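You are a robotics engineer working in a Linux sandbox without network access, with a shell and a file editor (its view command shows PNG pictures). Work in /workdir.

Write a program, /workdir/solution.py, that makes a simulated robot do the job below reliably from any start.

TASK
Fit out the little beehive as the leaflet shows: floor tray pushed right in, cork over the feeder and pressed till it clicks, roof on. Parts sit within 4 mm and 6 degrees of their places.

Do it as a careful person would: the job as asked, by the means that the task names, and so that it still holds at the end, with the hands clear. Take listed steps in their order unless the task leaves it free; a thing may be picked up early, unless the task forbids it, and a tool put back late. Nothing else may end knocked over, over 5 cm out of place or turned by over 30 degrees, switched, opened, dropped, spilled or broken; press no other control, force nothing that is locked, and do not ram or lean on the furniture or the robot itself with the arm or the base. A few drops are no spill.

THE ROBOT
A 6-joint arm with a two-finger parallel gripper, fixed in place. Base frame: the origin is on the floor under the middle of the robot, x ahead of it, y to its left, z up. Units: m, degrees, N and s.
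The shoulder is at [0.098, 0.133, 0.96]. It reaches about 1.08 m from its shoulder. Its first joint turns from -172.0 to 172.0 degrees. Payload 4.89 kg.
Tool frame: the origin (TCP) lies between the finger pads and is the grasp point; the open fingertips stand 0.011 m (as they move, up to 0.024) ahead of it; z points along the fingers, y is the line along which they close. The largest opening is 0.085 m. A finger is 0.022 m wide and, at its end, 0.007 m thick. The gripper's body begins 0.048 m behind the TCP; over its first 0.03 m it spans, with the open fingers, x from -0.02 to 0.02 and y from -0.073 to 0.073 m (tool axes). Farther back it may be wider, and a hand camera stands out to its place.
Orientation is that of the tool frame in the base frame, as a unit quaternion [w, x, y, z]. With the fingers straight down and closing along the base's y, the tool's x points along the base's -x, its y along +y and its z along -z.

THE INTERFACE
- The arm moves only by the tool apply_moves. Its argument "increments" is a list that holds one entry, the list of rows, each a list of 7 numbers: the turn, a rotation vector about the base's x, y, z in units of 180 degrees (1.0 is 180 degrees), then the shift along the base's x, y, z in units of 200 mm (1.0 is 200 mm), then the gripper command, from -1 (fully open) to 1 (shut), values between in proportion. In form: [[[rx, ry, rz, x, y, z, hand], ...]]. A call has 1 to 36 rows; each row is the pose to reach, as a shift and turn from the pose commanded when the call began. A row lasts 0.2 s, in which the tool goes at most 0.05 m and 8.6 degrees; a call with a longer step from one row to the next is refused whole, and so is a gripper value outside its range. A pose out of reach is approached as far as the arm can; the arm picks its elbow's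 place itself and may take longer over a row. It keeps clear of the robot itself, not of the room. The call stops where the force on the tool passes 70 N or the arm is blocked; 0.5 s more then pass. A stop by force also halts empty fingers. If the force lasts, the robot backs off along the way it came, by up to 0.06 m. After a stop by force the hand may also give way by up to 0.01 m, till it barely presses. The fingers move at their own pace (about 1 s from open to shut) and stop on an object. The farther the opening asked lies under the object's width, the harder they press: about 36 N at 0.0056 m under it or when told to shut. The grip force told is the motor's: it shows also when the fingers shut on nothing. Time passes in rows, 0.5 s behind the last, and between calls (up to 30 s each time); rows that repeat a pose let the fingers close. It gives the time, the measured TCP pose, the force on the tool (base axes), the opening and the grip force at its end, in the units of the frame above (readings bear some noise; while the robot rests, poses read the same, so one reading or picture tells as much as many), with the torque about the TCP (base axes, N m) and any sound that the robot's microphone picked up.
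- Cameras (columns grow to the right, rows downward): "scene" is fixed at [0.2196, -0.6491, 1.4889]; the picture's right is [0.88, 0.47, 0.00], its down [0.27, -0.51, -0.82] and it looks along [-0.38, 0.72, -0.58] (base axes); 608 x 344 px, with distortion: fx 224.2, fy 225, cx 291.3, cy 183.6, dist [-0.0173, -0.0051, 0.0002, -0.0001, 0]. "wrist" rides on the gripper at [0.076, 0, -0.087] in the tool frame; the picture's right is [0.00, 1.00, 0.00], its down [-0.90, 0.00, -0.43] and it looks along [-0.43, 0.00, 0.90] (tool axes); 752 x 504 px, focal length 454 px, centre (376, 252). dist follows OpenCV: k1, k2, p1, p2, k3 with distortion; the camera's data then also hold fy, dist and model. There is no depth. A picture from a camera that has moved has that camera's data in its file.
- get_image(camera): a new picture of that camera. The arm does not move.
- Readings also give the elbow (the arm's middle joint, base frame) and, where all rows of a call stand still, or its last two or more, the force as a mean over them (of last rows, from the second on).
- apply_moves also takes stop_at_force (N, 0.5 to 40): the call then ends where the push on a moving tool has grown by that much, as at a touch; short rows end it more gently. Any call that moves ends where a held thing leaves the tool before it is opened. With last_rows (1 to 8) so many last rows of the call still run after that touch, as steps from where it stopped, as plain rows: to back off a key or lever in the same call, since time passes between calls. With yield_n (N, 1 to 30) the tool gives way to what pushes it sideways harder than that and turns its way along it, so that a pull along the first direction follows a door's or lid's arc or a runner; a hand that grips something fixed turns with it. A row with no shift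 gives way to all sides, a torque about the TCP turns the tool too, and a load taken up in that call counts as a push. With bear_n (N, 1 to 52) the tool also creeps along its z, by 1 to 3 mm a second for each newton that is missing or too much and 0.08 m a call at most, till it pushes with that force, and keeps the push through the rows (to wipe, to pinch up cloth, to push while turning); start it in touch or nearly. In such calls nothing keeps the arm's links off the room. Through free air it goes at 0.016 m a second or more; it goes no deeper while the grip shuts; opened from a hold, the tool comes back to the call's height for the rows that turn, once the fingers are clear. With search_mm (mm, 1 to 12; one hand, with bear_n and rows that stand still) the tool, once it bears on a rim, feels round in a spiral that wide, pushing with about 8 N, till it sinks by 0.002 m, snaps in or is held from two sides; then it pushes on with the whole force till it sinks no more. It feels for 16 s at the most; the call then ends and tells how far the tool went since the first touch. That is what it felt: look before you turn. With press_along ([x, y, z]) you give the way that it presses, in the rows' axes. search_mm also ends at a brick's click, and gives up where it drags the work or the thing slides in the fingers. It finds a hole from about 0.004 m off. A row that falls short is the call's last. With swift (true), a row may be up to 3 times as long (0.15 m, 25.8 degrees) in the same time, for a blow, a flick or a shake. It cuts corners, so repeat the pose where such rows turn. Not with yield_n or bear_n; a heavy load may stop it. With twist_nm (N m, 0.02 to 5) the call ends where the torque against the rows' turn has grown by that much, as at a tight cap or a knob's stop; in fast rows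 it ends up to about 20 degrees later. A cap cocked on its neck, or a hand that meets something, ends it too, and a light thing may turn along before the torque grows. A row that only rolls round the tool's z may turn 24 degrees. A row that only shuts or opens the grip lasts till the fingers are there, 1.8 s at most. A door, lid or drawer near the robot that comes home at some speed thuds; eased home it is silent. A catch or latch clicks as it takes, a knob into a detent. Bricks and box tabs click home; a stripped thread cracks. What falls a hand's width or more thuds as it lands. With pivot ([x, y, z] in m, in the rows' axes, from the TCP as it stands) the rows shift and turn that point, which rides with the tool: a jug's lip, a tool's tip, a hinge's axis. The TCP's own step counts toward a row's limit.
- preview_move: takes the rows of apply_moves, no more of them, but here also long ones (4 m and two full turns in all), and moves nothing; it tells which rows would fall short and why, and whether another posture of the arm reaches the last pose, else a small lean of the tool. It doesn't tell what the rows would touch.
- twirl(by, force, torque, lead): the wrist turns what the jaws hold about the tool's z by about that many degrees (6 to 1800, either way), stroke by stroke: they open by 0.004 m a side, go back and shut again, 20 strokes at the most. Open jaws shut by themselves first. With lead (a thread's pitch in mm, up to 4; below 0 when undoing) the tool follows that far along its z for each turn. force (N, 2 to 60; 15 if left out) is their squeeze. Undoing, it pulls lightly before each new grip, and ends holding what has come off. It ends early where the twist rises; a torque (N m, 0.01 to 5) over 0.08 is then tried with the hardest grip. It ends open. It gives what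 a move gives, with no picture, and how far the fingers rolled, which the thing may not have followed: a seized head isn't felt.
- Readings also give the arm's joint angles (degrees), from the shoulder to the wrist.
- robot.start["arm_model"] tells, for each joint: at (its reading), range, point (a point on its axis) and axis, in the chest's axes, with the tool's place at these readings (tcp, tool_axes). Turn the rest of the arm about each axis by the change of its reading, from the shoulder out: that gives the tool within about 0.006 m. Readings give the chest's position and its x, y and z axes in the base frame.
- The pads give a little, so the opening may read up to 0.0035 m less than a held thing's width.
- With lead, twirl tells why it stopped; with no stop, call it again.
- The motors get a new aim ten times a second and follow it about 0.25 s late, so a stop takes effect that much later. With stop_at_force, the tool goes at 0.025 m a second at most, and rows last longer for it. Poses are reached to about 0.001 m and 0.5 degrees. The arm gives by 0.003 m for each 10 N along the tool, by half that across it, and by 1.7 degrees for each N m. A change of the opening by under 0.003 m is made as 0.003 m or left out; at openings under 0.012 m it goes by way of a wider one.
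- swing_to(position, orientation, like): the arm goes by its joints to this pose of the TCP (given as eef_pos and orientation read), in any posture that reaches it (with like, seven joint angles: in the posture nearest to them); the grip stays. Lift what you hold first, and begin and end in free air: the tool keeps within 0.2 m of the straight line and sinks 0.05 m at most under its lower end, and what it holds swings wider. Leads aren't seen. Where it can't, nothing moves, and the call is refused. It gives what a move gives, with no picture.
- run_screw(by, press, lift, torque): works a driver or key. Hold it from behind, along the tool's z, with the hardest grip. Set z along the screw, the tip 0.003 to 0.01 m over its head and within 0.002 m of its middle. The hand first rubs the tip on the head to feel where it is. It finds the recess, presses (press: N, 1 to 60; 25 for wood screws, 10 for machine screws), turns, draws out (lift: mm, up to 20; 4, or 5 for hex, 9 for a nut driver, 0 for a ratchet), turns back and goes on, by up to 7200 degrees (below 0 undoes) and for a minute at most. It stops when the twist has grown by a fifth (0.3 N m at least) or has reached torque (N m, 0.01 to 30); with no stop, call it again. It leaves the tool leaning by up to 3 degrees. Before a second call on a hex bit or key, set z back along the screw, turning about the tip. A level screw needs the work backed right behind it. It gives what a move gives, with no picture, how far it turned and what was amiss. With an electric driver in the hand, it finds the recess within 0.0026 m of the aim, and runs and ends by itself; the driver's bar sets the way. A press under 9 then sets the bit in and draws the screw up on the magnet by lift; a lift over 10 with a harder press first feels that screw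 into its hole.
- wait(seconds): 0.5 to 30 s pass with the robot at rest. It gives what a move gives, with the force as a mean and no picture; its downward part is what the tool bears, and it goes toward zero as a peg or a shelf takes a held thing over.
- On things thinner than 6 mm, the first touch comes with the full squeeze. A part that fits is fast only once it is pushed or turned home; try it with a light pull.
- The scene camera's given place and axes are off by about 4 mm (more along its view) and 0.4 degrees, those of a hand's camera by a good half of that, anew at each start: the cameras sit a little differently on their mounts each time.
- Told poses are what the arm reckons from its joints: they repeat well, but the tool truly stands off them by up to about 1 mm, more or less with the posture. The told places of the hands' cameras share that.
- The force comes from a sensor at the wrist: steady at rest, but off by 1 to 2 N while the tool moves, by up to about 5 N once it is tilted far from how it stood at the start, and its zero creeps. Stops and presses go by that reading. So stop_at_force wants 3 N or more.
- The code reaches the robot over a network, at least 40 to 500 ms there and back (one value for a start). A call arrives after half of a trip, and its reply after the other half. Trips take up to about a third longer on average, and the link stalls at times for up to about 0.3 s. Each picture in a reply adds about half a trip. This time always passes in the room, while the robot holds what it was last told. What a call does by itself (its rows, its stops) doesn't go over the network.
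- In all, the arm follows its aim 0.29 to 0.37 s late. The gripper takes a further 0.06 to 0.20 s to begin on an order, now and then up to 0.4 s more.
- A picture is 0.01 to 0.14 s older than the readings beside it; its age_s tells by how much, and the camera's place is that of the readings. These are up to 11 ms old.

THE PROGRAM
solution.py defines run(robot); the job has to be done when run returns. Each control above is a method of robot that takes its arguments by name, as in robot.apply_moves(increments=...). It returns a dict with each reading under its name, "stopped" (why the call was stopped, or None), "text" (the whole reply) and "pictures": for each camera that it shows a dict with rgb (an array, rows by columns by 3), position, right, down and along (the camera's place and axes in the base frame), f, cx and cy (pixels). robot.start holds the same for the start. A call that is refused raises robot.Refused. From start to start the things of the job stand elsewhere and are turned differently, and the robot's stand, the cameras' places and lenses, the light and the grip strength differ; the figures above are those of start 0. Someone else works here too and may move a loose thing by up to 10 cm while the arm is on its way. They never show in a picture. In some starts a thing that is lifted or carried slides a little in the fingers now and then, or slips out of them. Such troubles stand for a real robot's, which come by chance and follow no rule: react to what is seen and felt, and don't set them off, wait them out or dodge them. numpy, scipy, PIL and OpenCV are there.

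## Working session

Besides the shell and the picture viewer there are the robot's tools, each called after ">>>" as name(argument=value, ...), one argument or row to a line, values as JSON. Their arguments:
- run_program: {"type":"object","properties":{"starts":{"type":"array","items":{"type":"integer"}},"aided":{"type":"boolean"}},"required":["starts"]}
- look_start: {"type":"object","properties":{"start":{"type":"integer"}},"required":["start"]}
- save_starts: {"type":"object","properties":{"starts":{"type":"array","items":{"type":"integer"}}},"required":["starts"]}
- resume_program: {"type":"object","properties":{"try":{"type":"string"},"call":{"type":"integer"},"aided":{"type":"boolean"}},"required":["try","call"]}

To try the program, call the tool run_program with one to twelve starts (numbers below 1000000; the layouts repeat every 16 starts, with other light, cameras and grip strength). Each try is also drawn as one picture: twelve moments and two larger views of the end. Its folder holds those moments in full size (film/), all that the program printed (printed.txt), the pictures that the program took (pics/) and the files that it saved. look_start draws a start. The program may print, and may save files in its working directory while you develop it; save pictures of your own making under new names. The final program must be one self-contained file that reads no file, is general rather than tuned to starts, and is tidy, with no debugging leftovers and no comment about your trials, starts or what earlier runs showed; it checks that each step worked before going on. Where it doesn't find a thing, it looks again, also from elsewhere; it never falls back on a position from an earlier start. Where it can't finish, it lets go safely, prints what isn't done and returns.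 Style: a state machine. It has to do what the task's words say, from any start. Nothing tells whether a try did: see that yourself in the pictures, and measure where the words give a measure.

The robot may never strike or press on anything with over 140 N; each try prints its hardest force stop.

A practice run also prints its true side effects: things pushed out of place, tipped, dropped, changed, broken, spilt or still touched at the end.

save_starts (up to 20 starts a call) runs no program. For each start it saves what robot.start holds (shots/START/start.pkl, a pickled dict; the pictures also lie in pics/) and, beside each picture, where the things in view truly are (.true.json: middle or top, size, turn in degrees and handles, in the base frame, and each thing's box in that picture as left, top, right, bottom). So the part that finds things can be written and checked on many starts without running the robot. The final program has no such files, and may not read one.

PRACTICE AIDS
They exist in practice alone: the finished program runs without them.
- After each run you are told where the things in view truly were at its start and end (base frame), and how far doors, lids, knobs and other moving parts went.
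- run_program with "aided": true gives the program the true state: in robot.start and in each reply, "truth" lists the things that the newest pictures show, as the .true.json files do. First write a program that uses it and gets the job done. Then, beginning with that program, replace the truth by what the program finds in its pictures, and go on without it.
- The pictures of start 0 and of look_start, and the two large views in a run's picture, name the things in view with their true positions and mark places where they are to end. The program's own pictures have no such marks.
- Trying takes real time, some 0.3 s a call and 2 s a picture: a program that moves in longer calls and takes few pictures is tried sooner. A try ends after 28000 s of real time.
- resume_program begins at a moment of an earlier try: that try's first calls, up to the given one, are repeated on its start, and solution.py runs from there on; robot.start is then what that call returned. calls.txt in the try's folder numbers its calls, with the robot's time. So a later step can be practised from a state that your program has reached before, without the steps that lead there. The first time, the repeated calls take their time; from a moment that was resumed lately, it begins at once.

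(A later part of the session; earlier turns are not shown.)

```bash
cd /workdir; cat dev/p9_job.py
```

```text
# ---------------------------------------------------------------- the job

class Fitting:
    """How a part goes down into the hive (mm).

    Its seat, where it comes from, the heights over the seat at which it may catch, the points of it that have to be
    in line and how closely, how far over the seat it is let go where the fingers can't follow it down, and how
    widely to try round the seat if it catches.
    """

    def __init__(self, seat, above, catches, points, tolerance, gap=0.0, leeway=1.0):
        self.seat, self.above, self.catches, self.gap, self.leeway = seat, at_mm(*above), catches, gap, np.array(leeway)
        self.points, self.tolerance = np.array(points) * MM, tolerance * MM

    def stations(self, seat):
        return [self.above @ seat, at_mm(0, 0, max(self.catches) + 5) @ seat, at_mm(0, 0, self.gap) @ seat]

    def heights(self):
        """Heights over the seat for the way down, close together where the part could catch."""
        heights, end = [max(self.catches) + 5.0], self.gap or -3.5
        while heights[-1] > end:
            step = 1.2 if any(-2 < heights[-1] - c < 6 for c in (*self.catches, 0)) else 4
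            heights.append(max(heights[-1] - step, end))
        return heights + heights[-1:]


FITTINGS = {
    "gate": Fitting(at_mm(ENTRANCE, -68.3, FLOOR) @ turn(X, 0.8), (0, -14, 48), (40,), [(-30, 0, 0), (30, 0, 0)], 0.35),
    "excluder": Fitting(at_mm(GROOVE, 0, FLOOR), (0, 0, 132), (120, 113.5, 101), [(0, -55, 0), (0, 55, 0)], 0.35),
    "feeder": Fitting(at_mm(FEEDER_BAY, 0, FLOOR), (0, 0, 132), (120, 113.5, 101), [(0, -55, 0), (0, 55, 0)], 0.5),
    **{f"frame {i + 1}": Fitting(at_mm(x, 0, LEDGE - 92), (0, 0, 121), (109, 17, 10.5, 6), [(0, -61, 92), (0, 61, 92)], 0.4, 4.5)
       for i, x in enumerate(FRAME_SLOTS[::-1])},
    "crown board": Fitting(at_mm(0, 0, BOARD_REST), (0, 0, 20), (6,), [(-115, 0, 0), (115, 0, 0)], 0.45),
    "cork": Fitting(at_mm(FEED_HOLE, 0, BOARD_REST), (0, 0, 25), (6,), [(0, 0, 0)], 0.4),
    "roof": Fitting(at_mm(0, 0, 129), (0, 0, 45), (17,), [(-120, 0, 0), (120, 0, 0)], 0.55, leeway=(3, 2))}
TRAY_HOME, TRAY_LET_GO, TRAY_OUTSIDE = at_mm(-23.5, 0, 8), at_mm(-93, 0, 10), at_mm(-239, 0, 10.5)
NUDGES = np.array([(0, 0), (0, 0), (0.7, 0.4), (-0.7, -0.4), (0.7, -0.8), (-0.7, 0.8)])
TRAY_NUDGES = [(0, 0), (0, -2.2), (0, 2.5), (1, -1), (-1, 1)]


class Job(Hand):
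    """The leaflet's steps. Each state's method tells whether its step is done, and is entered anew until it is."""

    def __init__(self, robot):
        super().__init__(robot)
        self.things, self.done = self.scene.things, set()
        self.hive, self.tray, self.gate, self.cork = (self.things[name] for name in ("hive", "floor tray", "gate", "cork"))

    def survey(self):
        scene, mount, views = self.scene, self.arm.mount, []
        for stations in (SURVEY, SECOND_SURVEY):
            views += self.sweep(stations)
            if scene.hue is None:
                scene.hue = table_hue(views)
                line_up(mount, views)
                calibrate(mount, views, [])
            for thing in self.things.values():
                if thing.name == "rack":
                    large = [t for t in self.things.values() if t.pose is not None and t.shape.radius > 0.08 and t.holder is None]
                    for t, T in zip(large, calibrate(mount, views, [t.body for t in large])):
                        scene.place(t, T)
                if thing.pose is None and thing.holder is None and (T := scene.seek(thing, views)) is not None:
                    scene.place(thing, T)
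            missing = [t.name for t in self.things.values() if t.pose is None and t.grasps]
            if not missing:
                scene.table = TableMap(views, scene.hue, scene.bodies())
                return True
        raise Trouble(f"not to be seen: {', '.join(missing)}")

    # the hive's place

    def fits(self, thing, grasp, stations, H, but=(), spare=0.0):
        """Whether the thing, held so, can go through these poses in the frame H of the hive."""
        way = [T @ grasp.pose for a, b in zip(stations, stations[1:]) for T in straight(H @ a, H @ b, 0.02)]
        if not self.arm.kinematics.reaches(way + [way[-1] @ shift(z=-0.04)]):
            return False
        seated = [t for t in self.scene.contents(self.hive) if t is not thing]
        outside = self.scene.bodies(thing, self.hive, *seated, *but)
        inside = [(HIVE, H)] + [(t.shape, H @ t.seat) for t in seated]
        return bool((self.scene.room(way, grasp.loosened, outside, move(inv(grasp.pose), thing.shape.cage)) > SNUG + (spare, spare, 0)).all()
                    and (self.scene.room(way, grasp.loosened, inside) > SNUG).all())

    def pushes(self, H, spare=0.0):
        """Tool poses, in the tray's frame, with which the shut fingers can push it home."""
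        bodies = self.scene.bodies(self.tray, self.hive) + [(HIVE, H)]
        for lean, roll in itertools.product((50, 42, 58), (180, 90, -90, 0)):
            ahead = 11 * np.cos(np.radians(lean)) if roll in (0, 180) else 7 * np.cos(np.radians(lean))
            P = at_mm(-105 - ahead, 0, 9) @ pointing(0, lean, roll) @ shift(z=-tip_ahead(0))
            way = straight(H @ at_mm(-12, 0, 0) @ TRAY_LET_GO @ P @ shift(z=-0.04), H @ TRAY_LET_GO @ P)
            if (self.scene.room(way + straight(way[-1], H @ TRAY_HOME @ P), 0.0, bodies) > SNUG + (0, spare, 0)).all():
                yield P

    def suits(self, H, spare):
        """Whether the hive, standing at H, leaves room to put in the tray and the gate, as far as they aren't in."""
        tray, gate, fitting = self.tray, self.gate, FITTINGS["gate"]
        return ((tray.holder is self.hive
                 or any(self.fits(tray, g, [TRAY_OUTSIDE, TRAY_LET_GO], H, spare=spare) for g in tray.grasps if g.cost < 0.1)
                 and next(self.pushes(H, spare), None) is not None)
                and any(self.fits(gate, g, fitting.stations(fitting.seat), H, [tray], spare)
                        for g in gate.grasps if g.cost < 0.15 and g.pose[2, 0] < 0))

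    def place_for_hive(self):
        """The nearest pose for the hive that suits, stands clear of the rest and leaves the low parts within reach."""
        hive, scene = self.hive, self.scene
        x, y, yaw = *hive.pose[:2, 3], yaw_of(hive.pose)
        others = scene.bodies(hive, *scene.contents(hive))
        low = np.array([move(t.pose, t.grasps[0].pose[:3, 3]) for t in self.things.values()
                        if t.grasps and t.holder is None and t.shape.high[2] < 0.08]) * (1, 1, 0) + (0, 0, TABLE + 0.022)
        cells = scene.free_cells(0.02, others, 0.08)[0]
        places = np.array([(*cell[:2], yaw + angle) for cell in cells for angle in range(-180, 180, 15)]).reshape(-1, 3)
        reach = np.linalg.norm(places[:, :2] - self.arm.kinematics.shoulder[:2], axis=1)
        cost = np.hypot(places[:, 0] - x, places[:, 1] - y) / 0.1 + np.abs(places[:, 2] - yaw) / 120 + np.abs(reach - 0.65) / 0.15
        for H in planars(places[np.argsort(cost)]):
            if (scene.is_free(HIVE, H, others) and HIVE.depth(move(inv(H), low)).min() > 0.06 and self.suits(H, 0.012)
                    and self.choose(hive, hive.pose, hive.grasps, lambda g: self.can_leave(hive, g, H))):
                return H
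        raise Trouble("there is no place for the hive")

    def make_room(self):
        """Stands the hive where its tray slot and its front are free, and measures it and the camera's mount there."""
        hive = self.hive
        if not self.suits(hive.pose, 0.004):
            H = self.place_for_hive()
            note("hive to", H, hive.pose)
            if not self.pick(hive, hive.grasps, lambda g: self.can_leave(hive, g, H)):
                return False
            self.set_down(H)
            self.release(self.grasp.opening)
            self.scene.place(hive, H)
        views = self.views_of(hive, 0.3, 3)
        if not self.verify(hive, views):
            return False
        self.scene.place(hive, calibrate(self.arm.mount, views, [hive.body])[0])
        note("mount", self.arm.mount.error * np.r_[[1000] * 3, [57.3] * 3], hive.pose)
        return self.suits(hive.pose, 0.0)

    def tool_for(self, station):
        """The tool's pose with which the thing in the hand stands at this pose in the hive's frame."""
        return self.hive.pose @ station @ inv(self.hold)

    def offset(self, seat, T):
        """Where the pose T lies from a seat in the hive."""
        return inv(seat) @ inv(self.hive.pose) @ T

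    def sight_of_hive(self, tool):
        """How many of the hive's edge points that show from here past the load fix its place, in the weaker direction."""
        k = self.view.seen_from(tool).visible(*self.hive.body, self.in_sight(tool, self.hive))
        return np.sum(1 - np.abs(HIVE.tangents[k, :2]), 0).min()

    def peek(self, tool):
        """Measures the hive from a place beside this pose, where the load doesn't hide it."""
        bodies, best = self.scene.bodies(self.held), (25, None)
        for radius, rise in itertools.product((0.05, 0.09, 0.14, 0.2), (0.003, 0.04)):
            for T in (shift(x, y, rise) @ tool for x, y in circle(0, 0, radius, 12)):
                if self.scene.room([T], self.arm.opening, bodies, self.load()).min() > 0.01:
                    worth = min(self.sight_of_hive(T), 120) / (1 + 4 * radius + self.scene.hazard(T, self.load()) / 3)
                    best = max(best, (worth, T), key=lambda b: b[0])
        if best[1] is not None:
            self.travel(best[1])
            self.check_load()
            if not self.refit(self.hive, [self.view]):
                raise Trouble("the hive isn't where it was")

    def hover(self, station):
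        """Brings what is held to a pose by the hive, and makes sure there of the hive; tells whether the grasp has held."""
        grasp, blind = self.grasp, self.sight_of_hive(self.tool_for(station)) < 45
        note("sight", self.sight_of_hive(self.tool_for(station)))
        if blind and self.held is not self.tray:
            self.peek(self.tool_for(station))
        for _ in range(3):
            if self.grasp is grasp and np.dot(apart(self.arm.aim, self.tool_for(station)), (1, MM)) > 3 * MM:
                self.travel(self.tool_for(station))
            self.check_load()
            if self.grasp is not grasp:
                return False
            if not self.refit(self.hive, [self.view], sigmas=(0.5, 0.5, 0.3, 0.03, 0.03, 0.3) if blind else None) and not blind:
                raise Trouble("the hive isn't where it was")
            if np.dot(apart(self.arm.aim, self.tool_for(station)), (1, MM)) < 12 * MM:
                return True
        raise Trouble(f"the {self.held.name} can't be brought in line")

    # the floor tray

    def insert_tray(self):
        tray, hive = self.tray, self.hive
        if self.held is None and not self.suits(hive.pose, 0.0):
            self.make_room()
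        self.take(tray, lambda g: self.fits(tray, g, [TRAY_OUTSIDE, TRAY_LET_GO], hive.pose))
        for nudge in TRAY_NUDGES:
            aside = at_mm(0, *nudge)
            if not self.hover(at_mm(-6, 0, 0) @ TRAY_OUTSIDE):
                return False
            outside = self.tool_for(aside @ TRAY_OUTSIDE)
            self.go([outside], speed=0.03)
            self.arm.settle(outside, move(self.hold, [(0.105, 0, 0), (-0.1, 0, 0)]), 0.7 * MM, (1, 1, 0.5))
            tray.haunts.append(hive.pose @ at_mm(0, 0, -2) @ TRAY_LET_GO)
            self.feel(self.tool_for(aside @ TRAY_LET_GO), 0.02)
            note("tray in", self.offset(TRAY_LET_GO, self.arm.tool @ self.hold))
            inside = self.offset(TRAY_LET_GO, self.arm.tool @ self.hold)[0, 3] > -4 * MM
            if inside and self.refit(hive, [self.look()]):
                self.release(self.grasp.loosened)
                tray.holder, tray.seat = hive, inv(hive.pose) @ tray.pose
                return True
            self.go([outside], speed=0.04)
            if inside:
                raise Trouble("the hive isn't where it was")
            self.peek(outside)
        raise Trouble("the floor tray doesn't go into its slot")

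    def push_tray(self):
        tray, hive = self.tray, self.hive
        P = next(self.pushes(hive.pose), None)
        if P is None:
            raise Trouble("there is no room to push the floor tray")
        start = at_mm(tray.seat[0, 3] / MM - 8, 0, 11) @ P
        self.travel(hive.pose @ start @ shift(z=-0.04))
        self.arm.open_to(0)
        if not self.verify(hive, [self.look()]):
            return False
        self.go([hive.pose @ start], speed=0.06)
        self.feel(hive.pose @ at_mm(3, 0, 3) @ TRAY_HOME @ P, 0.012)
        felt = self.offset(TRAY_HOME, self.arm.tool @ inv(P))[0, 3]
        back = shift(*(-0.012 * hive.pose[:3, 0])) @ self.arm.aim
        self.go([back, back @ shift(z=-0.07)], speed=0.06)
        self.arm.open_to(WIDEST)
        tray.seat = shift(min(felt, 0)) @ TRAY_HOME
        views = [self.look()]
        if not (self.refit(hive, views) and self.refit(tray, views, sigmas=(6, 1, 1, 0.3, 0.3, 0.5))):
            self.verify(hive, self.views_of(hive, 0.3, 2))
            self.verify(tray, self.views_of(tray, 0.3, 2))
        off = self.offset(TRAY_HOME, tray.pose)
        note("tray home", felt, off)
        if np.abs(off[1:3, 3]).max() < 5 * MM and apart(off, UPRIGHT)[1] < 6:
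            tray.holder, tray.seat = hive, shift(min(off[0, 3], 0)) @ TRAY_HOME
            return off[0, 3] > -1.5 * MM
        tray.holder = None
        self.done.discard("put the floor tray in")
        return False

    # the gate

    def insert_gate(self):
        gate, fitting = self.gate, FITTINGS["gate"]

        def usable(grasp):
            return self.fits(gate, grasp, fitting.stations(fitting.seat), self.hive.pose)

        if self.held is None and not self.suits(self.hive.pose, 0.0):
            self.make_room()
        self.take(gate, usable)
        return self.lower(gate, fitting, fitting.seat)

    # the parts that go in from above

    def insert(self, name):
        thing, fitting = self.things[name], FITTINGS[name]
        base = self.things["crown board"].seat @ inv(FITTINGS["crown board"].seat) if thing is self.cork else UPRIGHT

        def seat_for(grasp):
            seats = sorted((base @ fitting.seat @ T for T in thing.turns), key=lambda S: self.effort(self.hive.pose @ S @ grasp.pose))
            return next((S for S in seats if self.fits(thing, grasp, fitting.stations(S), self.hive.pose)), None)

        self.take(thing, lambda g: seat_for(g) is not None)
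        self.arm.clicked &= thing is not self.cork
        return self.lower(thing, fitting, seat_for(self.grasp))

    def effort(self, tool):
        """How far the joints have to turn to this pose."""
        now, then = self.arm.kinematics.joints([self.arm.aim, tool])
        return np.nan_to_num(np.abs(then - now).max(), nan=360)

    def lower(self, thing, fitting, seat):
        """Lowers the thing in the hand to its seat, slowly where it could catch, lets go and checks how it sits."""
        for tries, nudge in enumerate(NUDGES * fitting.leeway):
            if not self.hover(fitting.above @ seat):
                return False
            thing.haunts.append(self.hive.pose @ seat)
            way = [self.tool_for(at_mm(*nudge, h) @ seat) for h in fitting.heights()]
            self.go(way[:1], speed=0.05)
            self.arm.settle(way[0], move(self.hold, fitting.points), fitting.tolerance)
            self.arm.run(way[1:], stop_at_force=4)
            self.check_hold()
            note("lowered", thing, self.offset(seat, self.arm.tool @ self.hold))
            if self.offset(seat, self.arm.tool @ self.hold)[2, 3] < (fitting.gap + 2.5 + 10 * (thing is self.gate and tries > 0)) * MM:
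                self.release(self.grasp.loosened)
                return self.sits(thing, seat)
            self.go([way[0], self.tool_for(fitting.above @ seat)], speed=0.05)
        raise Trouble(f"the {thing.name} doesn't go in")

    def sits(self, thing, seat):
        """Whether the part is seen in its seat."""
        hive = self.hive
        thing.holder, thing.seat = hive, seat
        self.scene.place(hive, hive.pose)
        views = self.views_of(thing, 0.3) if thing.shape.radius > 0.1 else [self.look()]
        self.refit(hive, views)
        seen = self.refit(thing, views, sigmas=(1.5, 1.5, 1.5, 0.5, 0.5, 1))
        off = self.offset(seat, thing.pose)
        note("sits", thing, seen, off)
        if seen and np.abs(off[:2, 3]).max() < 3.5 * MM and -6 * MM < off[2, 3] < 3 * MM and (apart(off, UPRIGHT)[1] < 4.5 or thing is self.cork):
            thing.seat = inv(hive.pose) @ thing.pose if thing.shape in (BOARD, CORK) else seat
            return True
        thing.holder, thing.lost = None, not seen
        return False

    def press_cork(self):
        hive, cork = self.hive, self.cork
        top = shift(*cork.seat[:2, 3], BOARD_REST * MM + 18 * MM)
        P = min((top @ pointing(0, 0, roll) @ shift(z=-tip_ahead(0)) for roll in range(0, 360, 30)), key=lambda T: self.effort(hive.pose @ T))
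        self.travel(hive.pose @ at_mm(0, 0, 50) @ P)
        if not self.verify(hive, [self.look()]):
            return False
        self.arm.open_to(0)
        self.go([hive.pose @ at_mm(0, 0, 12) @ P], speed=0.05)
        for force in (22, 34):
            self.feel(hive.pose @ at_mm(0, 0, -16) @ P, 0.005, force)
            note("press", force, self.offset(P, self.arm.tool), self.arm.force)
            if self.arm.clicked:
                break
        self.go([hive.pose @ at_mm(0, 0, 80) @ P], speed=0.06)
        self.arm.open_to(WIDEST)
        self.verify(hive, self.views_of(hive, 0.3, 2))
        return self.arm.clicked

    def inspect(self):
        """Looks the hive over from three sides; what shows of its parts has to be in place."""
        hive, views = self.hive, self.views_of(self.hive, 0.3, 3)
        if not self.verify(hive, views):
            return False
        for name, step in (("floor tray", "push the floor tray home"), ("gate", "put the gate in"), ("roof", "put the roof on")):
            part = self.things[name]
            if self.refit(part, views, sigmas=(2, 2, 2, 1, 1, 1)):
                distance, angle = apart(hive.pose @ part.seat, part.pose)
                note("inspect", part, self.offset(part.seat, part.pose))
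                if distance > 4 * MM or angle > 6:
                    part.seat = inv(hive.pose) @ part.pose
                    self.done.discard(step)
                    return False
        return True

    # troubles

    def recover(self):
        """Brings the hand out of touch, and lets go of what it holds where that is safe."""
        rise = 0.01 if self.held is not None else 0.12
        self.arm.follow([self.scene.raised(self.arm.aim, min(self.arm.aim[2, 3] + rise, TABLE + 0.35))], speed=0.04)
        try:
            if self.held is not None:
                self.put_back()
        except Trouble:
            if self.held is not None:
                self.arm.follow([shift(z=-0.4) @ self.arm.aim], speed=0.02, stop_at_force=4)
                self.release(self.grasp.opening)

    def resume(self):
        """After a trouble, finds what was lost and makes sure of the hive before the step is taken again."""
        if self.scene.table is not None:
            for thing in self.things.values():
                if thing.lost:
                    self.find(thing)
            self.verify(self.hive, self.views_of(self.hive, 0.3, 2))

    def leave_off(self):
        """Takes the hand up out of the way."""
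        self.arm.follow([self.scene.raised(self.arm.aim, TABLE + 0.35)], speed=0.1)


STATES = {"look over the table": Job.survey,
          "make room round the hive": Job.make_room,
          "put the floor tray in": Job.insert_tray,
          "push the floor tray home": Job.push_tray,
          "put the gate in": Job.insert_gate,
          **{f"put the {name} in": functools.partial(Job.insert, name=name) for name in list(FITTINGS)[1:-1]},
          "press the cork till it clicks": Job.press_cork,
          "put the roof on": functools.partial(Job.insert, name="roof"),
          "check the hive": Job.inspect}
TRIES = 8


def run(robot):
    """Always enters the first state that isn't done; a state may find that an earlier one has to be done again."""
    job, tries, troubled = Job(robot), collections.Counter(), False
    while (left := [state for state in STATES if state not in job.done]) and tries[left[0]] < TRIES:
        state = left[0]
        tries[state] += 1
        note("STATE", state)
        try:
            if troubled:
                job.resume()
            troubled = False
            if STATES[state](job):
                job.done.add(state)
        except (Trouble, robot.Refused) as trouble:
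            print(f"While trying to {state}: {trouble}.")
            note("TROUBLE", trouble)
            troubled = True
            job.recover()
    job.leave_off()
    print(f"Not done: {'; '.join(left)}." if left else "The hive is fitted out.")
```

```bash
cd /workdir; cat dev/p1_geom.py dev/p2_parts.py dev/p3_view.py
```

```text
"""Fits out the little beehive as its leaflet shows.

The hand camera finds each part by fitting its solid model to the edges in the pictures. A state machine then takes
the leaflet's steps in order; each one plans a grasp and a way, looks at the part in the hand, sets it in with force
stops, and checks the outcome by sight before the next begins.
"""
import collections
import copy
import functools
import itertools

import cv2
import numpy as np
from scipy.spatial import ConvexHull
from scipy.spatial.transform import Rotation

MM = 0.001
TABLE = 0.74
X, Y, Z = np.eye(3)


# ---------------------------------------------------------------- poses

def unit(v):
    return np.asarray(v, float) / np.linalg.norm(v)


def pose(p=(0, 0, 0), R=None):
    T = np.eye(4)
    T[:3, 3] = p
    if R is not None:
        T[:3, :3] = R
    return T


def shift(x=0.0, y=0.0, z=0.0):
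    return pose((x, y, z))


def at_mm(x, y, z):
    return shift(x * MM, y * MM, z * MM)


def turn(axis, degrees):
    return pose(R=cv2.Rodrigues(unit(axis) * np.radians(degrees))[0])


def planar(x, y, yaw, z=TABLE):
    c, s = np.cos(np.radians(yaw)), np.sin(np.radians(yaw))
    return np.array([[c, -s, 0, x], [s, c, 0, y], [0, 0, 1, z], [0, 0, 0, 1.0]])


def planars(places):
    """A stack of poses on the table, from rows of x, y and yaw."""
    poses = np.tile(shift(z=TABLE), (len(places), 1, 1))
    c, s = np.cos(np.radians(places[:, 2])), np.sin(np.radians(places[:, 2]))
    poses[:, 0, 0], poses[:, 0, 1], poses[:, 1, 0], poses[:, 1, 1], poses[:, :2, 3] = c, -s, s, c, places[:, :2]
    return poses


def twist(v):
    """The pose of a shift (first three) and a rotation vector (last three)."""
    return pose(v[:3], cv2.Rodrigues(np.array(v[3:], float))[0])


def jitters(random, count, metres, radians):
    """A stack of random small poses, the first of them no move at all; without radians, they are turned anyhow."""
    scales = np.sqrt(np.linspace(0, 1, count))[:, None]
    turns = Rotation.from_rotvec(random.normal(size=(count, 3)) * scales * radians) if radians else Rotation.random(count, random)
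    poses = np.tile(np.eye(4), (count, 1, 1))
    poses[:, :3, :3], poses[:, :3, 3] = turns.as_matrix(), random.normal(size=(count, 3)) * scales * metres
    return poses


def inv(T):
    return pose(-T[:3, :3].T @ T[:3, 3], T[:3, :3].T)


def move(T, points):
    return np.asarray(points) @ T[:3, :3].T + T[:3, 3]


def rotvec(R):
    return Rotation.from_matrix(R[:3, :3]).as_rotvec()


def resting(shape, T):
    """The pose T, raised or lowered until the shape stands on the level zero."""
    return shift(z=-move(T, shape.corners)[:, 2].min()) @ T


def yaw_of(T):
    return np.degrees(np.arctan2(T[1, 0], T[0, 0]))


def levelled(T):
    """The nearest pose that stands flat on the table."""
    return planar(T[0, 3], T[1, 3], yaw_of(T))


def tilt_of(T):
    return np.degrees(np.arccos(np.clip(T[2, 2], -1, 1)))


def wrap(degrees):
    return (degrees + 180.0) % 360.0 - 180.0


def apart(A, B):
    """Distance and angle between two poses."""
    cos = (np.trace(A[:3, :3].T @ B[:3, :3]) - 1) / 2
    return np.linalg.norm(A[:3, 3] - B[:3, 3]), np.degrees(np.arccos(np.clip(cos, -1, 1)))


def blend(A, B, t):
    R = cv2.Rodrigues(rotvec(B[:3, :3] @ A[:3, :3].T) * t)[0] @ A[:3, :3]
    return pose(A[:3, 3] + (B[:3, 3] - A[:3, 3]) * t, R)


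# ---------------------------------------------------------------- shapes

class Solid:
    """A convex piece of a thing, given by its corners in mm."""

    def __init__(self, corners, drawn=True):
        self.corners, self.drawn, self.colour = np.array(corners, float) * MM, drawn, None
        self.planes = np.unique(np.round(ConvexHull(self.corners).equations, 7) + 0.0, axis=0)

    def edge_points(self, spacing):
        """Rows of a point on an edge, the edge's direction, and the normals and the widths of its two faces."""
        on = np.abs(self.corners @ self.planes[:, :3].T + self.planes[:, 3]) < 1e-6
        rows = []
        for i, j in itertools.combinations(range(len(self.planes)), 2):
            ends = self.corners[on[:, i] & on[:, j]]
            if len(ends) >= 2:
                a, b = max(itertools.combinations(ends, 2), key=lambda pair: np.linalg.norm(pair[0] - pair[1]))
                count = max(1, round(np.linalg.norm(b - a) / (spacing * MM)))
                widths = [np.linalg.norm(np.cross(self.corners[on[:, n]] - a, unit(b - a)), axis=1).max() for n in (i, j)]
                faces = np.r_[self.planes[i, :3], self.planes[j, :3], widths]
                rows += [np.r_[a + (b - a) * (k + 0.5) / count, unit(b - a), faces] for k in range(count)]
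        return np.array(rows)


def box(xs, ys, zs, drawn=True):
    return Solid(list(itertools.product(xs, ys, zs)), drawn)


def prism(outline, axis, ends, drawn=True):
    return Solid([np.insert(np.array(p, float), axis, e) for p in outline for e in ends], drawn)


def painted(colour, *solids):
    for solid in solids:
        solid.colour = solid.colour or colour
    return list(solids)


def circle(x, y, radius, n=20):
    a = np.arange(n) * 2 * np.pi / n
    return np.stack([x + radius * np.cos(a), y + radius * np.sin(a)], 1)


def both(half):
    return -half, half


class Bulk:
    """The room that a thing made of solids takes up."""

    def __init__(self, solids):
        self.solids = solids
        self.corners = np.vstack([s.corners for s in solids])
        self.low, self.high = self.corners.min(0), self.corners.max(0)
        self.middle = (self.low + self.high) / 2
        self.radius = np.linalg.norm(self.corners - self.middle, axis=1).max()
        self.planes = np.vstack([s.planes for s in solids])
        self.first = np.cumsum([0] + [len(s.planes) for s in solids[:-1]])

    def depth(self, points):
        """About how far the points lie outside; below zero inside."""
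        d = points @ self.planes[:, :3].T + self.planes[:, 3]
        return np.maximum.reduceat(d, self.first, axis=1).min(1)

    def hides(self, points, eye):
        """Whether the thing stands between each point and the eye."""
        d0 = points @ self.planes[:, :3].T + self.planes[:, 3]
        rate = self.planes[:, :3] @ eye + self.planes[:, 3] - d0
        rate[np.abs(rate) < 1e-12] = 1e-12
        t = -d0 / rate
        enter = np.maximum.reduceat(np.where(rate < 0, t, 0.0), self.first, axis=1)
        leave = np.minimum.reduceat(np.where(rate > 0, t, 1.0), self.first, axis=1)
        return (np.maximum(enter, 0) < np.minimum(leave, 1)).any(1)


class Shape(Bulk):
    """A thing's bulk, with points along its outer edges and along marks (lines and their normals) drawn on it."""

    def __init__(self, colour, solids, spacing=5.0, marks=()):
        super().__init__(painted(colour, *solids))
        rows = np.vstack([s.edge_points(spacing) for s in solids if s.drawn])
        p, m, n = rows[:, :3], rows[:, 6:9], rows[:, 9:12]
        rows = rows[(self.depth(p + MM * (0.3 * m - 0.2 * n)) > 0) & (self.depth(p + MM * (0.3 * n - 0.2 * m)) > 0)]
        for line, normal in marks:
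            line = np.array(line) * MM
            rows = np.vstack([rows] + [np.r_[(a + b) / 2, unit(b - a), normal, normal, 1, 1] for a, b in zip(line, line[1:])])
        self.points, self.tangents, self.left, self.right, self.widths = np.split(rows, (3, 6, 9, 12), axis=1)
        self.sharp = (np.sum(self.left * self.right, 1) < 0.88) | np.all(self.left == self.right, 1)
        self.cage = self._cage()

    def skin(self):
        """Points strewn evenly over the surface, their normals and their colours."""
        random, hulls = np.random.default_rng(0), [ConvexHull(s.corners) for s in self.solids]
        triangles = np.vstack([hull.points[hull.simplices] for hull in hulls])
        normals = np.vstack([hull.equations[:, :3] for hull in hulls])
        colours = np.repeat([s.colour for s in self.solids], [len(hull.simplices) for hull in hulls])
        areas = np.linalg.norm(np.cross(triangles[:, 1] - triangles[:, 0], triangles[:, 2] - triangles[:, 0]), axis=1)
        k = random.choice(len(areas), 1500, p=areas / areas.sum())
        points = np.einsum("ni,nij->nj", random.dirichlet((1, 1, 1), len(k)), triangles[k])
        outer = self.depth(points + 0.5 * MM * normals[k]) > 0
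        return points[outer], normals[k][outer], colours[k][outer]

    def _cage(self):
        """Points that stand for the shape in tests of room: along its outer edges and over its underside."""
        xs, ys = (np.linspace(a, b, 2 + int((b - a) / 0.02)) for a, b in zip(self.low[:2], self.high[:2]))
        under = np.array([(x, y, self.low[2]) for x in xs for y in ys])
        edges = Solid(self.corners / MM).edge_points(16)[:, :3]
        return np.vstack([p[self.depth(p) < 0.5 * MM] for p in (edges, under)] + [self.corners[ConvexHull(self.corners).vertices]])


# ---------------------------------------------------------------- the parts (mm, origin under the middle)

FRAME_SLOTS = (-89, -53, -17, 19)
GROOVE, FEEDER_BAY, ENTRANCE, FEED_HOLE = 45.0, 80.9, -53.2, 81.0
RACK_SLOTS, RACK_SHEET = (-85, -43, -1, 41), 85
RIM, LEDGE, FLOOR, BOARD_REST = 146, 129, 26, 140


def hive_shape():
    solids = painted("wood", box(both(122), both(68), (0, 8)), box((ENTRANCE - 50, ENTRANCE + 50), (-98, -68), (20, FLOOR)))
    solids += painted("mesh", box(both(122), both(68), (18, FLOOR)), box((-105, 122), both(56), (8, 18), drawn=False))
    for s in (-1, 1):
        solids += painted("wood", box(both(122), (56 * s, 68 * s), (8, 18)),
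                          box((ENTRANCE + 30.8 * s, ENTRANCE + 36 * s), (-73, -68), (FLOOR, 66)),
                          box((ENTRANCE + 26 * s, ENTRANCE + 36 * s), (-76, -73), (FLOOR, 66)))
        solids += [box(both(122), (62 * s, 68 * s), (FLOOR, RIM)),
                   box((116 * s, 122 * s), both(62), (FLOOR, RIM)),
                   box(both(116), (56 * s, 62 * s), (FLOOR, LEDGE), drawn=False),
                   box((110 * s, 116 * s), both(62), (FLOOR, BOARD_REST), drawn=False)]
        for x in FRAME_SLOTS[:3]:
            solids.append(box((x + 11.5, x + 24.5), (56 * s, 62 * s), (LEDGE, 139.5)))
        solids += [box(xs, (56 * s, 62 * s), (LEDGE, 139.5)) for xs in ((-107.7, -100.5), (30.5, 40), (44.3, 107.7))]
    marks = [(np.insert(circle(56.5, 77.5, r), 1, -68, axis=1), -Y) for r in (24, 11.3)]
    for normal, ends in ((-Y, [(-122, -68), (122, -68)]), (Y, [(-122, 68), (122, 68)]),
                         (-X, [(-122, -68), (-122, 68)]), (X, [(122, -68), (122, 68)])):
        marks.append((np.c_[np.linspace(*ends, 24), np.full(24, FLOOR)], normal))
    return Shape("yellow", solids, 5, marks)


def rack_shape():
    blocks = ((-107.5, -95), (-75, -53), (-33, -11), (9, 31), (51, 81.5), (88.5, 107.5))
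    return Shape("cork", [box(both(107.5), both(55), (0, 8))] + [box(b, both(55), (8, 28)) for b in blocks], 6)


HIVE = hive_shape()
RACK = rack_shape()
TRAY = Shape("white", [prism([(-98, -55), (100, -55), (105, -50), (105, 50), (100, 55), (-98, 55)], 2, (0, 3)),
              box((-105, -98), both(40), (0, 27.5))], 4)
GATE = Shape("blue", [box(both(30), (-3, 0), (8, 72)), box(both(4.8), (-24.8, -3), (54.5, 72))]
             + [box(xs, (-3, 0), (0, 8)) for xs in ((-30, -18.2), (-12, -8.3), both(1.8), (8.3, 12), (18.2, 30))], 2.5)
EXCLUDER = Shape("white", [box(both(2), both(55.5), (97, 111)), box(both(2), both(49.5), (0, 6)),
                  box(both(2), (-55.5, -49.5), (0, 97)), box(both(2), (49.5, 55.5), (0, 97))], 3,
                 [(np.linspace((-0.8, y, z), (0.8, y, z), 6), np.sign(y) * Y) for y in both(55.5) for z in (0, 111)])
FEEDER = Shape("green", [box((24.5 * s, 27.5 * s), both(54.5), (0, 104)) for s in (-1, 1)]
               + [box(both(24.5), (51.5 * s, 54.5 * s), (0, 104)) for s in (-1, 1)]
               + [box(both(24.5), both(4), (3, 104)), box(both(24.5), both(51.5), (0, 3), drawn=False)], 4)
FRAME = Shape("wood", [box(both(9), both(61), (92, 100)), box(both(8), both(41), (0, 6)),
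               box(both(8), (-47, -41), (0, 92)), box(both(8), (41, 47), (0, 92)),
               *painted("yellow", box(both(5), both(41), (6, 92), drawn=False))], 3)
BOARD = Shape("wood", [box(both(115), both(61), (0, 6)), prism(circle(0, 0, 11, 16), 2, (6, 21))], 4,
              [(np.c_[circle(FEED_HOLE, 0, 15, 32), np.full(32, 6)], Z)])
CORK = Shape("cork", [prism(circle(0, 0, 20, 32), 2, (7, 19)), prism(circle(0, 0, 14), 2, (0, 7), drawn=False)], 3)
ROOF = Shape("red", [prism([(-88, 30), (-86.5, 25), (86.5, 25), (88, 30), (0, 62)], 0, both(138)),
              box(both(138), both(9.7), (50, 76)), box(both(130), both(76), (0, 25), drawn=False)], 5)
STAND = Shape("cork", [box((2.5 * s, 25 * s), both(32), (0, 26)) for s in (-1, 1)]
              + [box(both(2.5), both(32), (0, 6), drawn=False)], 4)


# ---------------------------------------------------------------- the hand

WIDEST = 0.085
CAMERA = pose((0.076, 0, -0.087), np.array([[0, 1, 0], [-0.9035, 0, -0.4286], [-0.4286, 0, 0.9035]]).T)


def tip_ahead(opening):
    """How far the fingertips stand ahead of the TCP."""
    return 0.011 + np.sqrt(0.0575 ** 2 - (opening / 2 - 0.0055) ** 2) - 0.044


def outer_link(opening):
    """The two ends (y, z in mm) of a finger's outer link."""
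    y = opening / 2 / MM
    return np.array([(y + 25.7, tip_ahead(opening) / MM - 51), (55.3 + 0.16 * y, -63.5 - 0.56 * y)])


def finger_outlines(opening):
    """Corners of convex pieces that cover the fingers, in the tool frame."""
    y, z = opening / 2 / MM, tip_ahead(opening) / MM
    pad = [(y + d, z + e) for d, e in ((0, 0), (7, -2), (0, -38), (13, -9), (13, -38))]
    link = [(y + d, z + e) for d, e in ((2, -38), (14, -38), (30, -50), (30, -62), (2, -62))]
    inner = [(y + 2, z - 46), (y + 14, z - 46), (6, -75), (25, -75)]
    outer = np.vstack([circle(*end, 6.5, 8) for end in outer_link(opening)])
    return [np.array([(x, s * a, e) for x in both(half) for a, e in outline]) * MM
            for s in (-1, 1) for half, outline in ((11, pad), (13, link), (19, inner), (12, outer))]


def pad_shape(opening):
    """The edges of the finger pads, in the tool frame."""
    y, z = opening / 2 / MM, tip_ahead(opening) / MM
    lines = []
    for s in (-1, 1):
        lines += [((11, s * (y + 1.15), z - 36), (11, s * (y + 1.15), z - 7), X),
                  ((11, s * (y + 6.45), z - 36), (11, s * (y + 6.45), z - 7), X),
                  ((11, s * (y + 2), z - 37.45), (11, s * (y + 6), z - 37.45), X),
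                  ((-11, s * y, z - 33), (-11, s * y, z - 7), -s * Y),
                  ((-5, s * y, z), (5, s * y, z), -s * Y)]
    marks = [(np.linspace(a, b, 2 + int(np.linalg.norm(np.subtract(a, b)) / 1.2)), n) for a, b, n in lines]
    return Shape(None, [box(both(1), both(1), (-60, -58))], 5, marks)


def hand_spheres(opening):
    """Spheres (x, y, z, radius) that fill the hand and its camera, in the tool frame; the fingers' come first."""
    y, z = opening / 2 / MM, tip_ahead(opening) / MM
    rows = []
    for s in (-1, 1):
        rows += [(x, s * (y + 3.7), z - d, 3.7) for x in both(7.5) for d in (3.5, 10, 17, 25, 33)]
        rows += [(x, s * (y + out), z - d, r) for x in both(3.5)
                 for out, d, r in ((3.7, 3.5, 3.7), (9.5, 10, 3.8), (8.8, 17, 6), (10, 25, 7.5), (12, 33, 8.5))]
    for s in (-1, 1):
        rows += [(x, s * (y + 10), z - 44, 8) for x in (-11, 0, 11)]
        rows += [(x, s * a, e, 8) for x in (-5, 5) for a, e in np.linspace(*outer_link(opening), 4)]
        rows += [(0, s * (y / 2 + 8), -64, 19), (0, s * 26, -90, 24)]
    rows += [(0, 0, -68, 20), (0, 0, -95, 33), (0, 0, -125, 39), (0, 0, -160, 42), (0, 0, -195, 42), (0, 0, -260, 43),
             (82, 0, -100, 33), (48, 0, -120, 20)]
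    return np.array(rows) * MM


FINGER_SPHERES = 40


# ---------------------------------------------------------------- pictures and edge fitting

class Mount:
    """How the hand camera truly sits, as a correction to its told place, and how firmly that is known."""

    def __init__(self):
        self.error = np.zeros(6)
        self.firmness = np.diag(1 / spread((3, 3, 3, 0.25, 0.25, 0.25)) ** 2)


class View:
    """A picture of the hand camera."""

    def __init__(self, picture, tool, opening, mount):
        self.rgb, self.tool, self.opening, self.mount = picture["rgb"], tool, opening, mount
        axes = np.array([picture["right"], picture["down"], picture["along"]], float).T
        u, _, vt = np.linalg.svd(axes)
        self.told = pose(picture["position"], u @ vt)
        self.f = np.array([picture["f"], picture.get("fy", picture["f"])])
        self.centre = np.array([picture["cx"], picture["cy"]]) - 0.5
        self.dist = np.array(picture.get("dist", np.zeros(5)), float)
        self.size = np.array(self.rgb.shape[1::-1])
        self.smooth = cv2.GaussianBlur(np.sqrt(self.rgb.astype(np.float32) + 8) * 16, (0, 0), 0.7)
        self.hand, self.shades = self._hand_mask(), {}

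    @property
    def camera(self):
        return self.told @ twist(self.mount.error)

    def slopes(self):
        """The blurred picture's gradients: rows, columns, colours, (right, down)."""
        return np.stack(np.gradient(cv2.GaussianBlur(self.smooth, (0, 0), 2.0), axis=(1, 0)), -1)

    def seen_from(self, tool):
        """The same camera with the tool at another pose, to tell what would be in sight from there."""
        view = copy.copy(self)
        view.told, view.tool = tool @ inv(self.tool) @ self.told, tool
        return view

    def _hand_mask(self):
        mask = np.zeros(self.rgb.shape[:2], np.uint8)
        for corners in finger_outlines(self.opening):
            uv = self.project(move(self.tool, corners))[0]
            cv2.fillConvexPoly(mask, cv2.convexHull(uv.astype(np.int32)), 1)
        return cv2.dilate(mask, np.ones((9, 9), np.uint8)) > 0

    def project(self, points, border=3):
        """Pixels of points in the base frame, and whether they lie in the picture."""
        q = move(inv(self.camera), points)
        xy = q[..., :2] / np.maximum(q[..., 2:], 0.005)
        ahead = q[..., 2] > 0.02
        if self.dist.any():
            k1, k2, p1, p2, k3 = self.dist
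            x, y = xy[..., 0], xy[..., 1]
            r = np.minimum(x * x + y * y, 2.0)
            xy = xy * (1 + r * (k1 + r * (k2 + r * k3)))[..., None] + np.stack(
                [2 * p1 * x * y + p2 * (r + 2 * x * x), p1 * (r + 2 * y * y) + 2 * p2 * x * y], -1)
        uv = xy * self.f + self.centre
        return uv, ahead & (uv > border).all(-1) & (uv < self.size - 1 - border).all(-1)

    def pixels(self, points):
        """Rows and columns of points, and whether the camera can see them past the fingers."""
        uv, inside = self.project(points)
        col = np.clip(uv[..., 0] + 0.5, 0, self.size[0] - 1).astype(int)
        row = np.clip(uv[..., 1] + 0.5, 0, self.size[1] - 1).astype(int)
        return row, col, inside & ~self.hand[row, col]

    def rays(self, step):
        """Directions, in the base frame, through the middles of squares of so many pixels; of depth one."""
        uv = np.stack(np.meshgrid(*(np.arange(n // step) * step + (step - 1) / 2 for n in self.size)), -1)
        K = np.array([[self.f[0], 0, self.centre[0]], [0, self.f[1], self.centre[1]], [0, 0, 1]])
        xy = cv2.undistortPoints(uv.reshape(-1, 1, 2), K, self.dist).reshape(uv.shape)
        return np.insert(xy, 2, 1, axis=2) @ self.camera[:3, :3].T

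    def unhidden(self, points, things):
        clear = np.ones(len(points), bool)
        for shape, T in things:
            back = inv(T)
            clear &= ~shape.hides(move(back, points), move(back, self.camera[:3, 3]))
        return clear

    def visible(self, shape, T, others=(), past_hand=False):
        """Indices of the shape's edge points that show in this picture."""
        sight = move(inv(T), self.camera[:3, 3]) - shape.points
        distance = np.linalg.norm(sight, axis=1)
        sight /= distance[:, None]
        a, b = np.sum(sight * shape.left, 1), np.sum(sight * shape.right, 1)
        narrower = np.minimum(a * shape.widths[:, 0], b * shape.widths[:, 1]) * self.f[0] / distance
        points = move(T, shape.points)
        seen = self.project(points)[1] if past_hand else self.pixels(points)[2]
        seen &= (a * b < 0) | shape.sharp & (np.minimum(a, b) > 0.05) & (narrower > 2.5)
        k = np.flatnonzero(seen & (np.abs(np.sum(sight * shape.tangents, 1)) < 0.999))
        lifted = move(T, shape.points[k] + 0.2 * MM * (shape.left[k] + shape.right[k]))
        return k[self.unhidden(lifted, [(shape, T), *others])]

    def edge_hits(self, shape, T, k, reach):
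        """For edge points: their pixels, normals, the offsets to the likeliest picture edge, and the trust in it.

        An edge is trusted as far as one of its sides is plain.
        """
        uv = self.project(move(T, shape.points[k]))[0]
        along = self.project(move(T, shape.points[k] + 0.2 * MM * shape.tangents[k]))[0] - uv
        along /= np.linalg.norm(along, axis=1, keepdims=True) + 1e-9
        normal = np.stack([-along[:, 1], along[:, 0]], 1)
        steps = np.arange(-np.ceil(reach) - 6, np.ceil(reach) + 6.1, 0.5)
        spots = uv[:, None] + steps[None, :, None] * normal[:, None]
        profile = 0
        for side in (-2, -1, 0, 1, 2):
            at = (spots + side * along[:, None]).astype(np.float32)
            profile = profile + cv2.remap(self.smooth, at[..., 0], at[..., 1], cv2.INTER_LINEAR) / 5
        slope = np.linalg.norm(profile[:, 2:] - profile[:, :-2], axis=2)
        before, peak, after = slope[:, 10:-12], slope[:, 11:-11], slope[:, 12:-10]
        offsets = steps[12:-12] + 0.25 * (before - after) / np.minimum(before - 2 * peak + after, -1e-6)
        busy = cv2.blur(slope, (7, 1))
        plain = 1 / (1 + (np.minimum(busy[:, 3:-19], busy[:, 19:-3]) / 7) ** 2)
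        is_peak = (peak >= before) & (peak > after) & (peak > 3.5)
        merit = np.where(is_peak, np.sqrt(np.minimum(peak, 40)) * plain * np.exp(-(offsets / reach) ** 2), 0)
        best = np.arange(len(k)), merit.argmax(1)
        return uv, normal, offsets[best], (merit[best] > 0.5) * plain[best]

    def equations(self, shape, T, k, reach):
        """Weighted least-squares rows that draw the edges onto the picture's: by the thing's twist, by the mount's."""
        _, normal, offset, trust = self.edge_hits(shape, T, k, reach)
        p = shape.points[k]
        to_camera = inv(self.camera) @ T
        q = move(to_camera, p)
        n = normal * self.f / q[:, 2:]
        pull = np.c_[n, -np.sum(n * q[:, :2], 1) / q[:, 2]]
        local = pull @ to_camera[:3, :3]
        weight = np.sqrt(trust / (1 + (offset / (0.25 * reach)) ** 2))
        by_thing = np.c_[local, np.cross(p, local)] * weight[:, None]
        by_mount = -np.c_[pull, np.cross(q, pull)] * weight[:, None]
        return by_thing, by_mount, offset * weight


ON_TABLE = (50, 50, 0.02, 0.01, 0.01, 30)
FREE = (20, 20, 20, 20, 20, 20)


def spread(sigmas):
    """A pose's uncertainty, from mm and degrees to m and radians."""
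    return np.array(sigmas, float) * np.r_[[MM] * 3, [np.pi / 180] * 3]


def fit(views, shape, T, sigmas=ON_TABLE, others=(), reaches=(6, 4, 3, 2, 2, 1.5, 1.5), pivot=np.eye(4), prior=None):
    """Draws the pose T onto the pictures' edges; sigmas tell how far it may stray from the prior, in the pivot's axes."""
    carry = np.kron(np.eye(2), pivot[:3, :3])
    carry[:3, 3:] = np.cross(pivot[:3, 3], np.eye(3)).T @ pivot[:3, :3]
    prior = T if prior is None else prior
    stiff = np.diag(1 / spread(sigmas) ** 2)
    for i, reach in enumerate(reaches):
        if i % 3 == 0:
            seen = [(v, k) for v in views for k in [v.visible(shape, T, others)] if len(k)]
        off = inv(prior @ pivot) @ T @ pivot
        H, g = stiff.copy(), -stiff @ np.r_[off[:3, 3], rotvec(off)]
        for view, k in seen:
            J, _, r = view.equations(shape, T, k, reach)
            J = J @ carry
            H += J.T @ J
            g += J.T @ r
        T = T @ pivot @ twist(np.linalg.solve(H, g)) @ inv(pivot)
    return twist(np.r_[T[:3, 3], rotvec(T)])


def edge_match(views, shape, T, others=()):
    """The share of the shape's visible edge points that lie on a picture edge, and their number."""
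    good = total = 0
    for view in views:
        k = view.visible(shape, T, others)
        if len(k):
            _, _, offset, trust = view.edge_hits(shape, T, k, 2.0)
            good += np.sum(trust * np.exp(-(offset / 1.1) ** 2))
            total += len(k)
    return good / max(total, 1), total


def search(views, shape, T, sigmas, others=(), pivot=np.eye(4), keep=5):
    """Fits from the pose T and from the likeliest poses round it; gives the best fit's pose, match and edge count."""
    count = 2500 if keep else 1
    draws = np.random.default_rng(0).normal(size=(count, 6)) * np.linspace(0.15, 1, count)[:, None] ** 0.5
    steps = np.tile(np.eye(4), (len(draws), 1, 1))
    steps[:, :3, 3], turns = np.split(draws * spread(sigmas), 2, axis=1)
    steps[:, :3, :3] = Rotation.from_rotvec(turns).as_matrix()
    poses, scores = T @ pivot @ steps @ inv(pivot), np.zeros(len(draws))
    for view in views:
        k = view.visible(shape, T, others)
        if len(k):
            k = k[::1 + len(k) // 200]
            normals = view.edge_hits(shape, T, k, 1)[1]
            row, col, seen = view.pixels(shape.points[k] @ poses[:, :3, :3].transpose(0, 2, 1) + poses[:, None, :3, 3])
            across = np.linalg.norm(np.sum(view.slopes[row, col] * normals[:, None], -1), axis=-1)
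            scores += np.sum(np.sqrt(np.minimum(across, 12)) * seen, 1)
    starts, corners = [T], shape.cage[::1 + len(shape.cage) // 12]
    for start in poses[np.argsort(-scores)[:60]]:
        if len(starts) <= keep and all(np.abs(move(start, corners) - move(s, corners)).max() > 2.5 * MM for s in starts):
            starts.append(start)
    fits = [fit(views, shape, start, sigmas, others, (8, 5, 4, 3, 2, 2, 1.5, 1.5), pivot, T) for start in starts]
    found = [(F, *edge_match(views, shape, F, others)) for F in fits]
    return max(found, key=lambda f: f[1] * f[2] ** 0.3 * (1.03 if f is found[0] else 1))


def calibrate(mount, views, things):
    """Fits the camera's mount to the open finger pads and to things (shape, pose) on the table; gives their poses."""
    pads, things = pad_shape(views[0].opening), [(shape, levelled(T)) for shape, T in things]
    stiff, prior = np.tile(1 / spread(ON_TABLE) ** 2, 1 + len(things)), mount.error
    for reach in (4, 3, 3, 2, 2, 1.5, 1.5, 1.5):
        H, g = np.diag(stiff), np.zeros(len(stiff))
        H[:6, :6], g[:6] = mount.firmness, mount.firmness @ (prior - mount.error)
        for view in views:
            for i, (shape, T) in enumerate(things):
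                k = view.visible(shape, T, things[:i] + things[i + 1:])
                if len(k):
                    by_thing, by_mount, r = view.equations(shape, T, k, reach)
                    J, at = np.c_[by_mount, by_thing], np.r_[0:6, 6 + 6 * i:12 + 6 * i]
                    H[np.ix_(at, at)] += J.T @ J
                    g[at] += J.T @ r
            _, J, r = view.equations(pads, view.tool, view.visible(pads, view.tool, past_hand=True), reach + 1)
            H[:6, :6] += J.T @ J / len(views)
            g[:6] += J.T @ r / len(views)
        step = np.linalg.solve(H, g).reshape(-1, 6)
        mount.error = mount.error + step[0]
        things = [(shape, T @ twist(s)) for (shape, T), s in zip(things, step[1:])]
    mount.firmness = np.linalg.inv(np.linalg.inv(H)[:6, :6])
    return [T for _, T in things]


def line_up(mount, views):
    """A first guess of the mount: the shift that puts the finger pads' edges on the strongest edges in the pictures."""
    view, pads = views[0], pad_shape(views[0].opening)
    mean = cv2.GaussianBlur(np.mean([v.smooth.mean(-1) for v in views], 0), (0, 0), 1.5)
    slopes = np.stack(np.gradient(mean)[::-1], -1)
    k = view.visible(pads, view.tool, past_hand=True)
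    normals, points = view.edge_hits(pads, view.tool, k, 1)[1], move(view.tool, pads.points[k])
    shifts = np.array(list(itertools.product(np.arange(-6, 6.1, 0.5) * MM, repeat=3)))
    uv = view.project(points - (shifts @ view.camera[:3, :3].T)[:, None])[0]
    col, row = np.clip(uv + 0.5, 0, view.size - 1).astype(int).transpose(2, 0, 1)
    mount.error = mount.error + np.r_[shifts[np.sqrt(np.abs(np.sum(slopes[row, col] * normals, -1))).sum(1).argmax()], 0, 0, 0]
```

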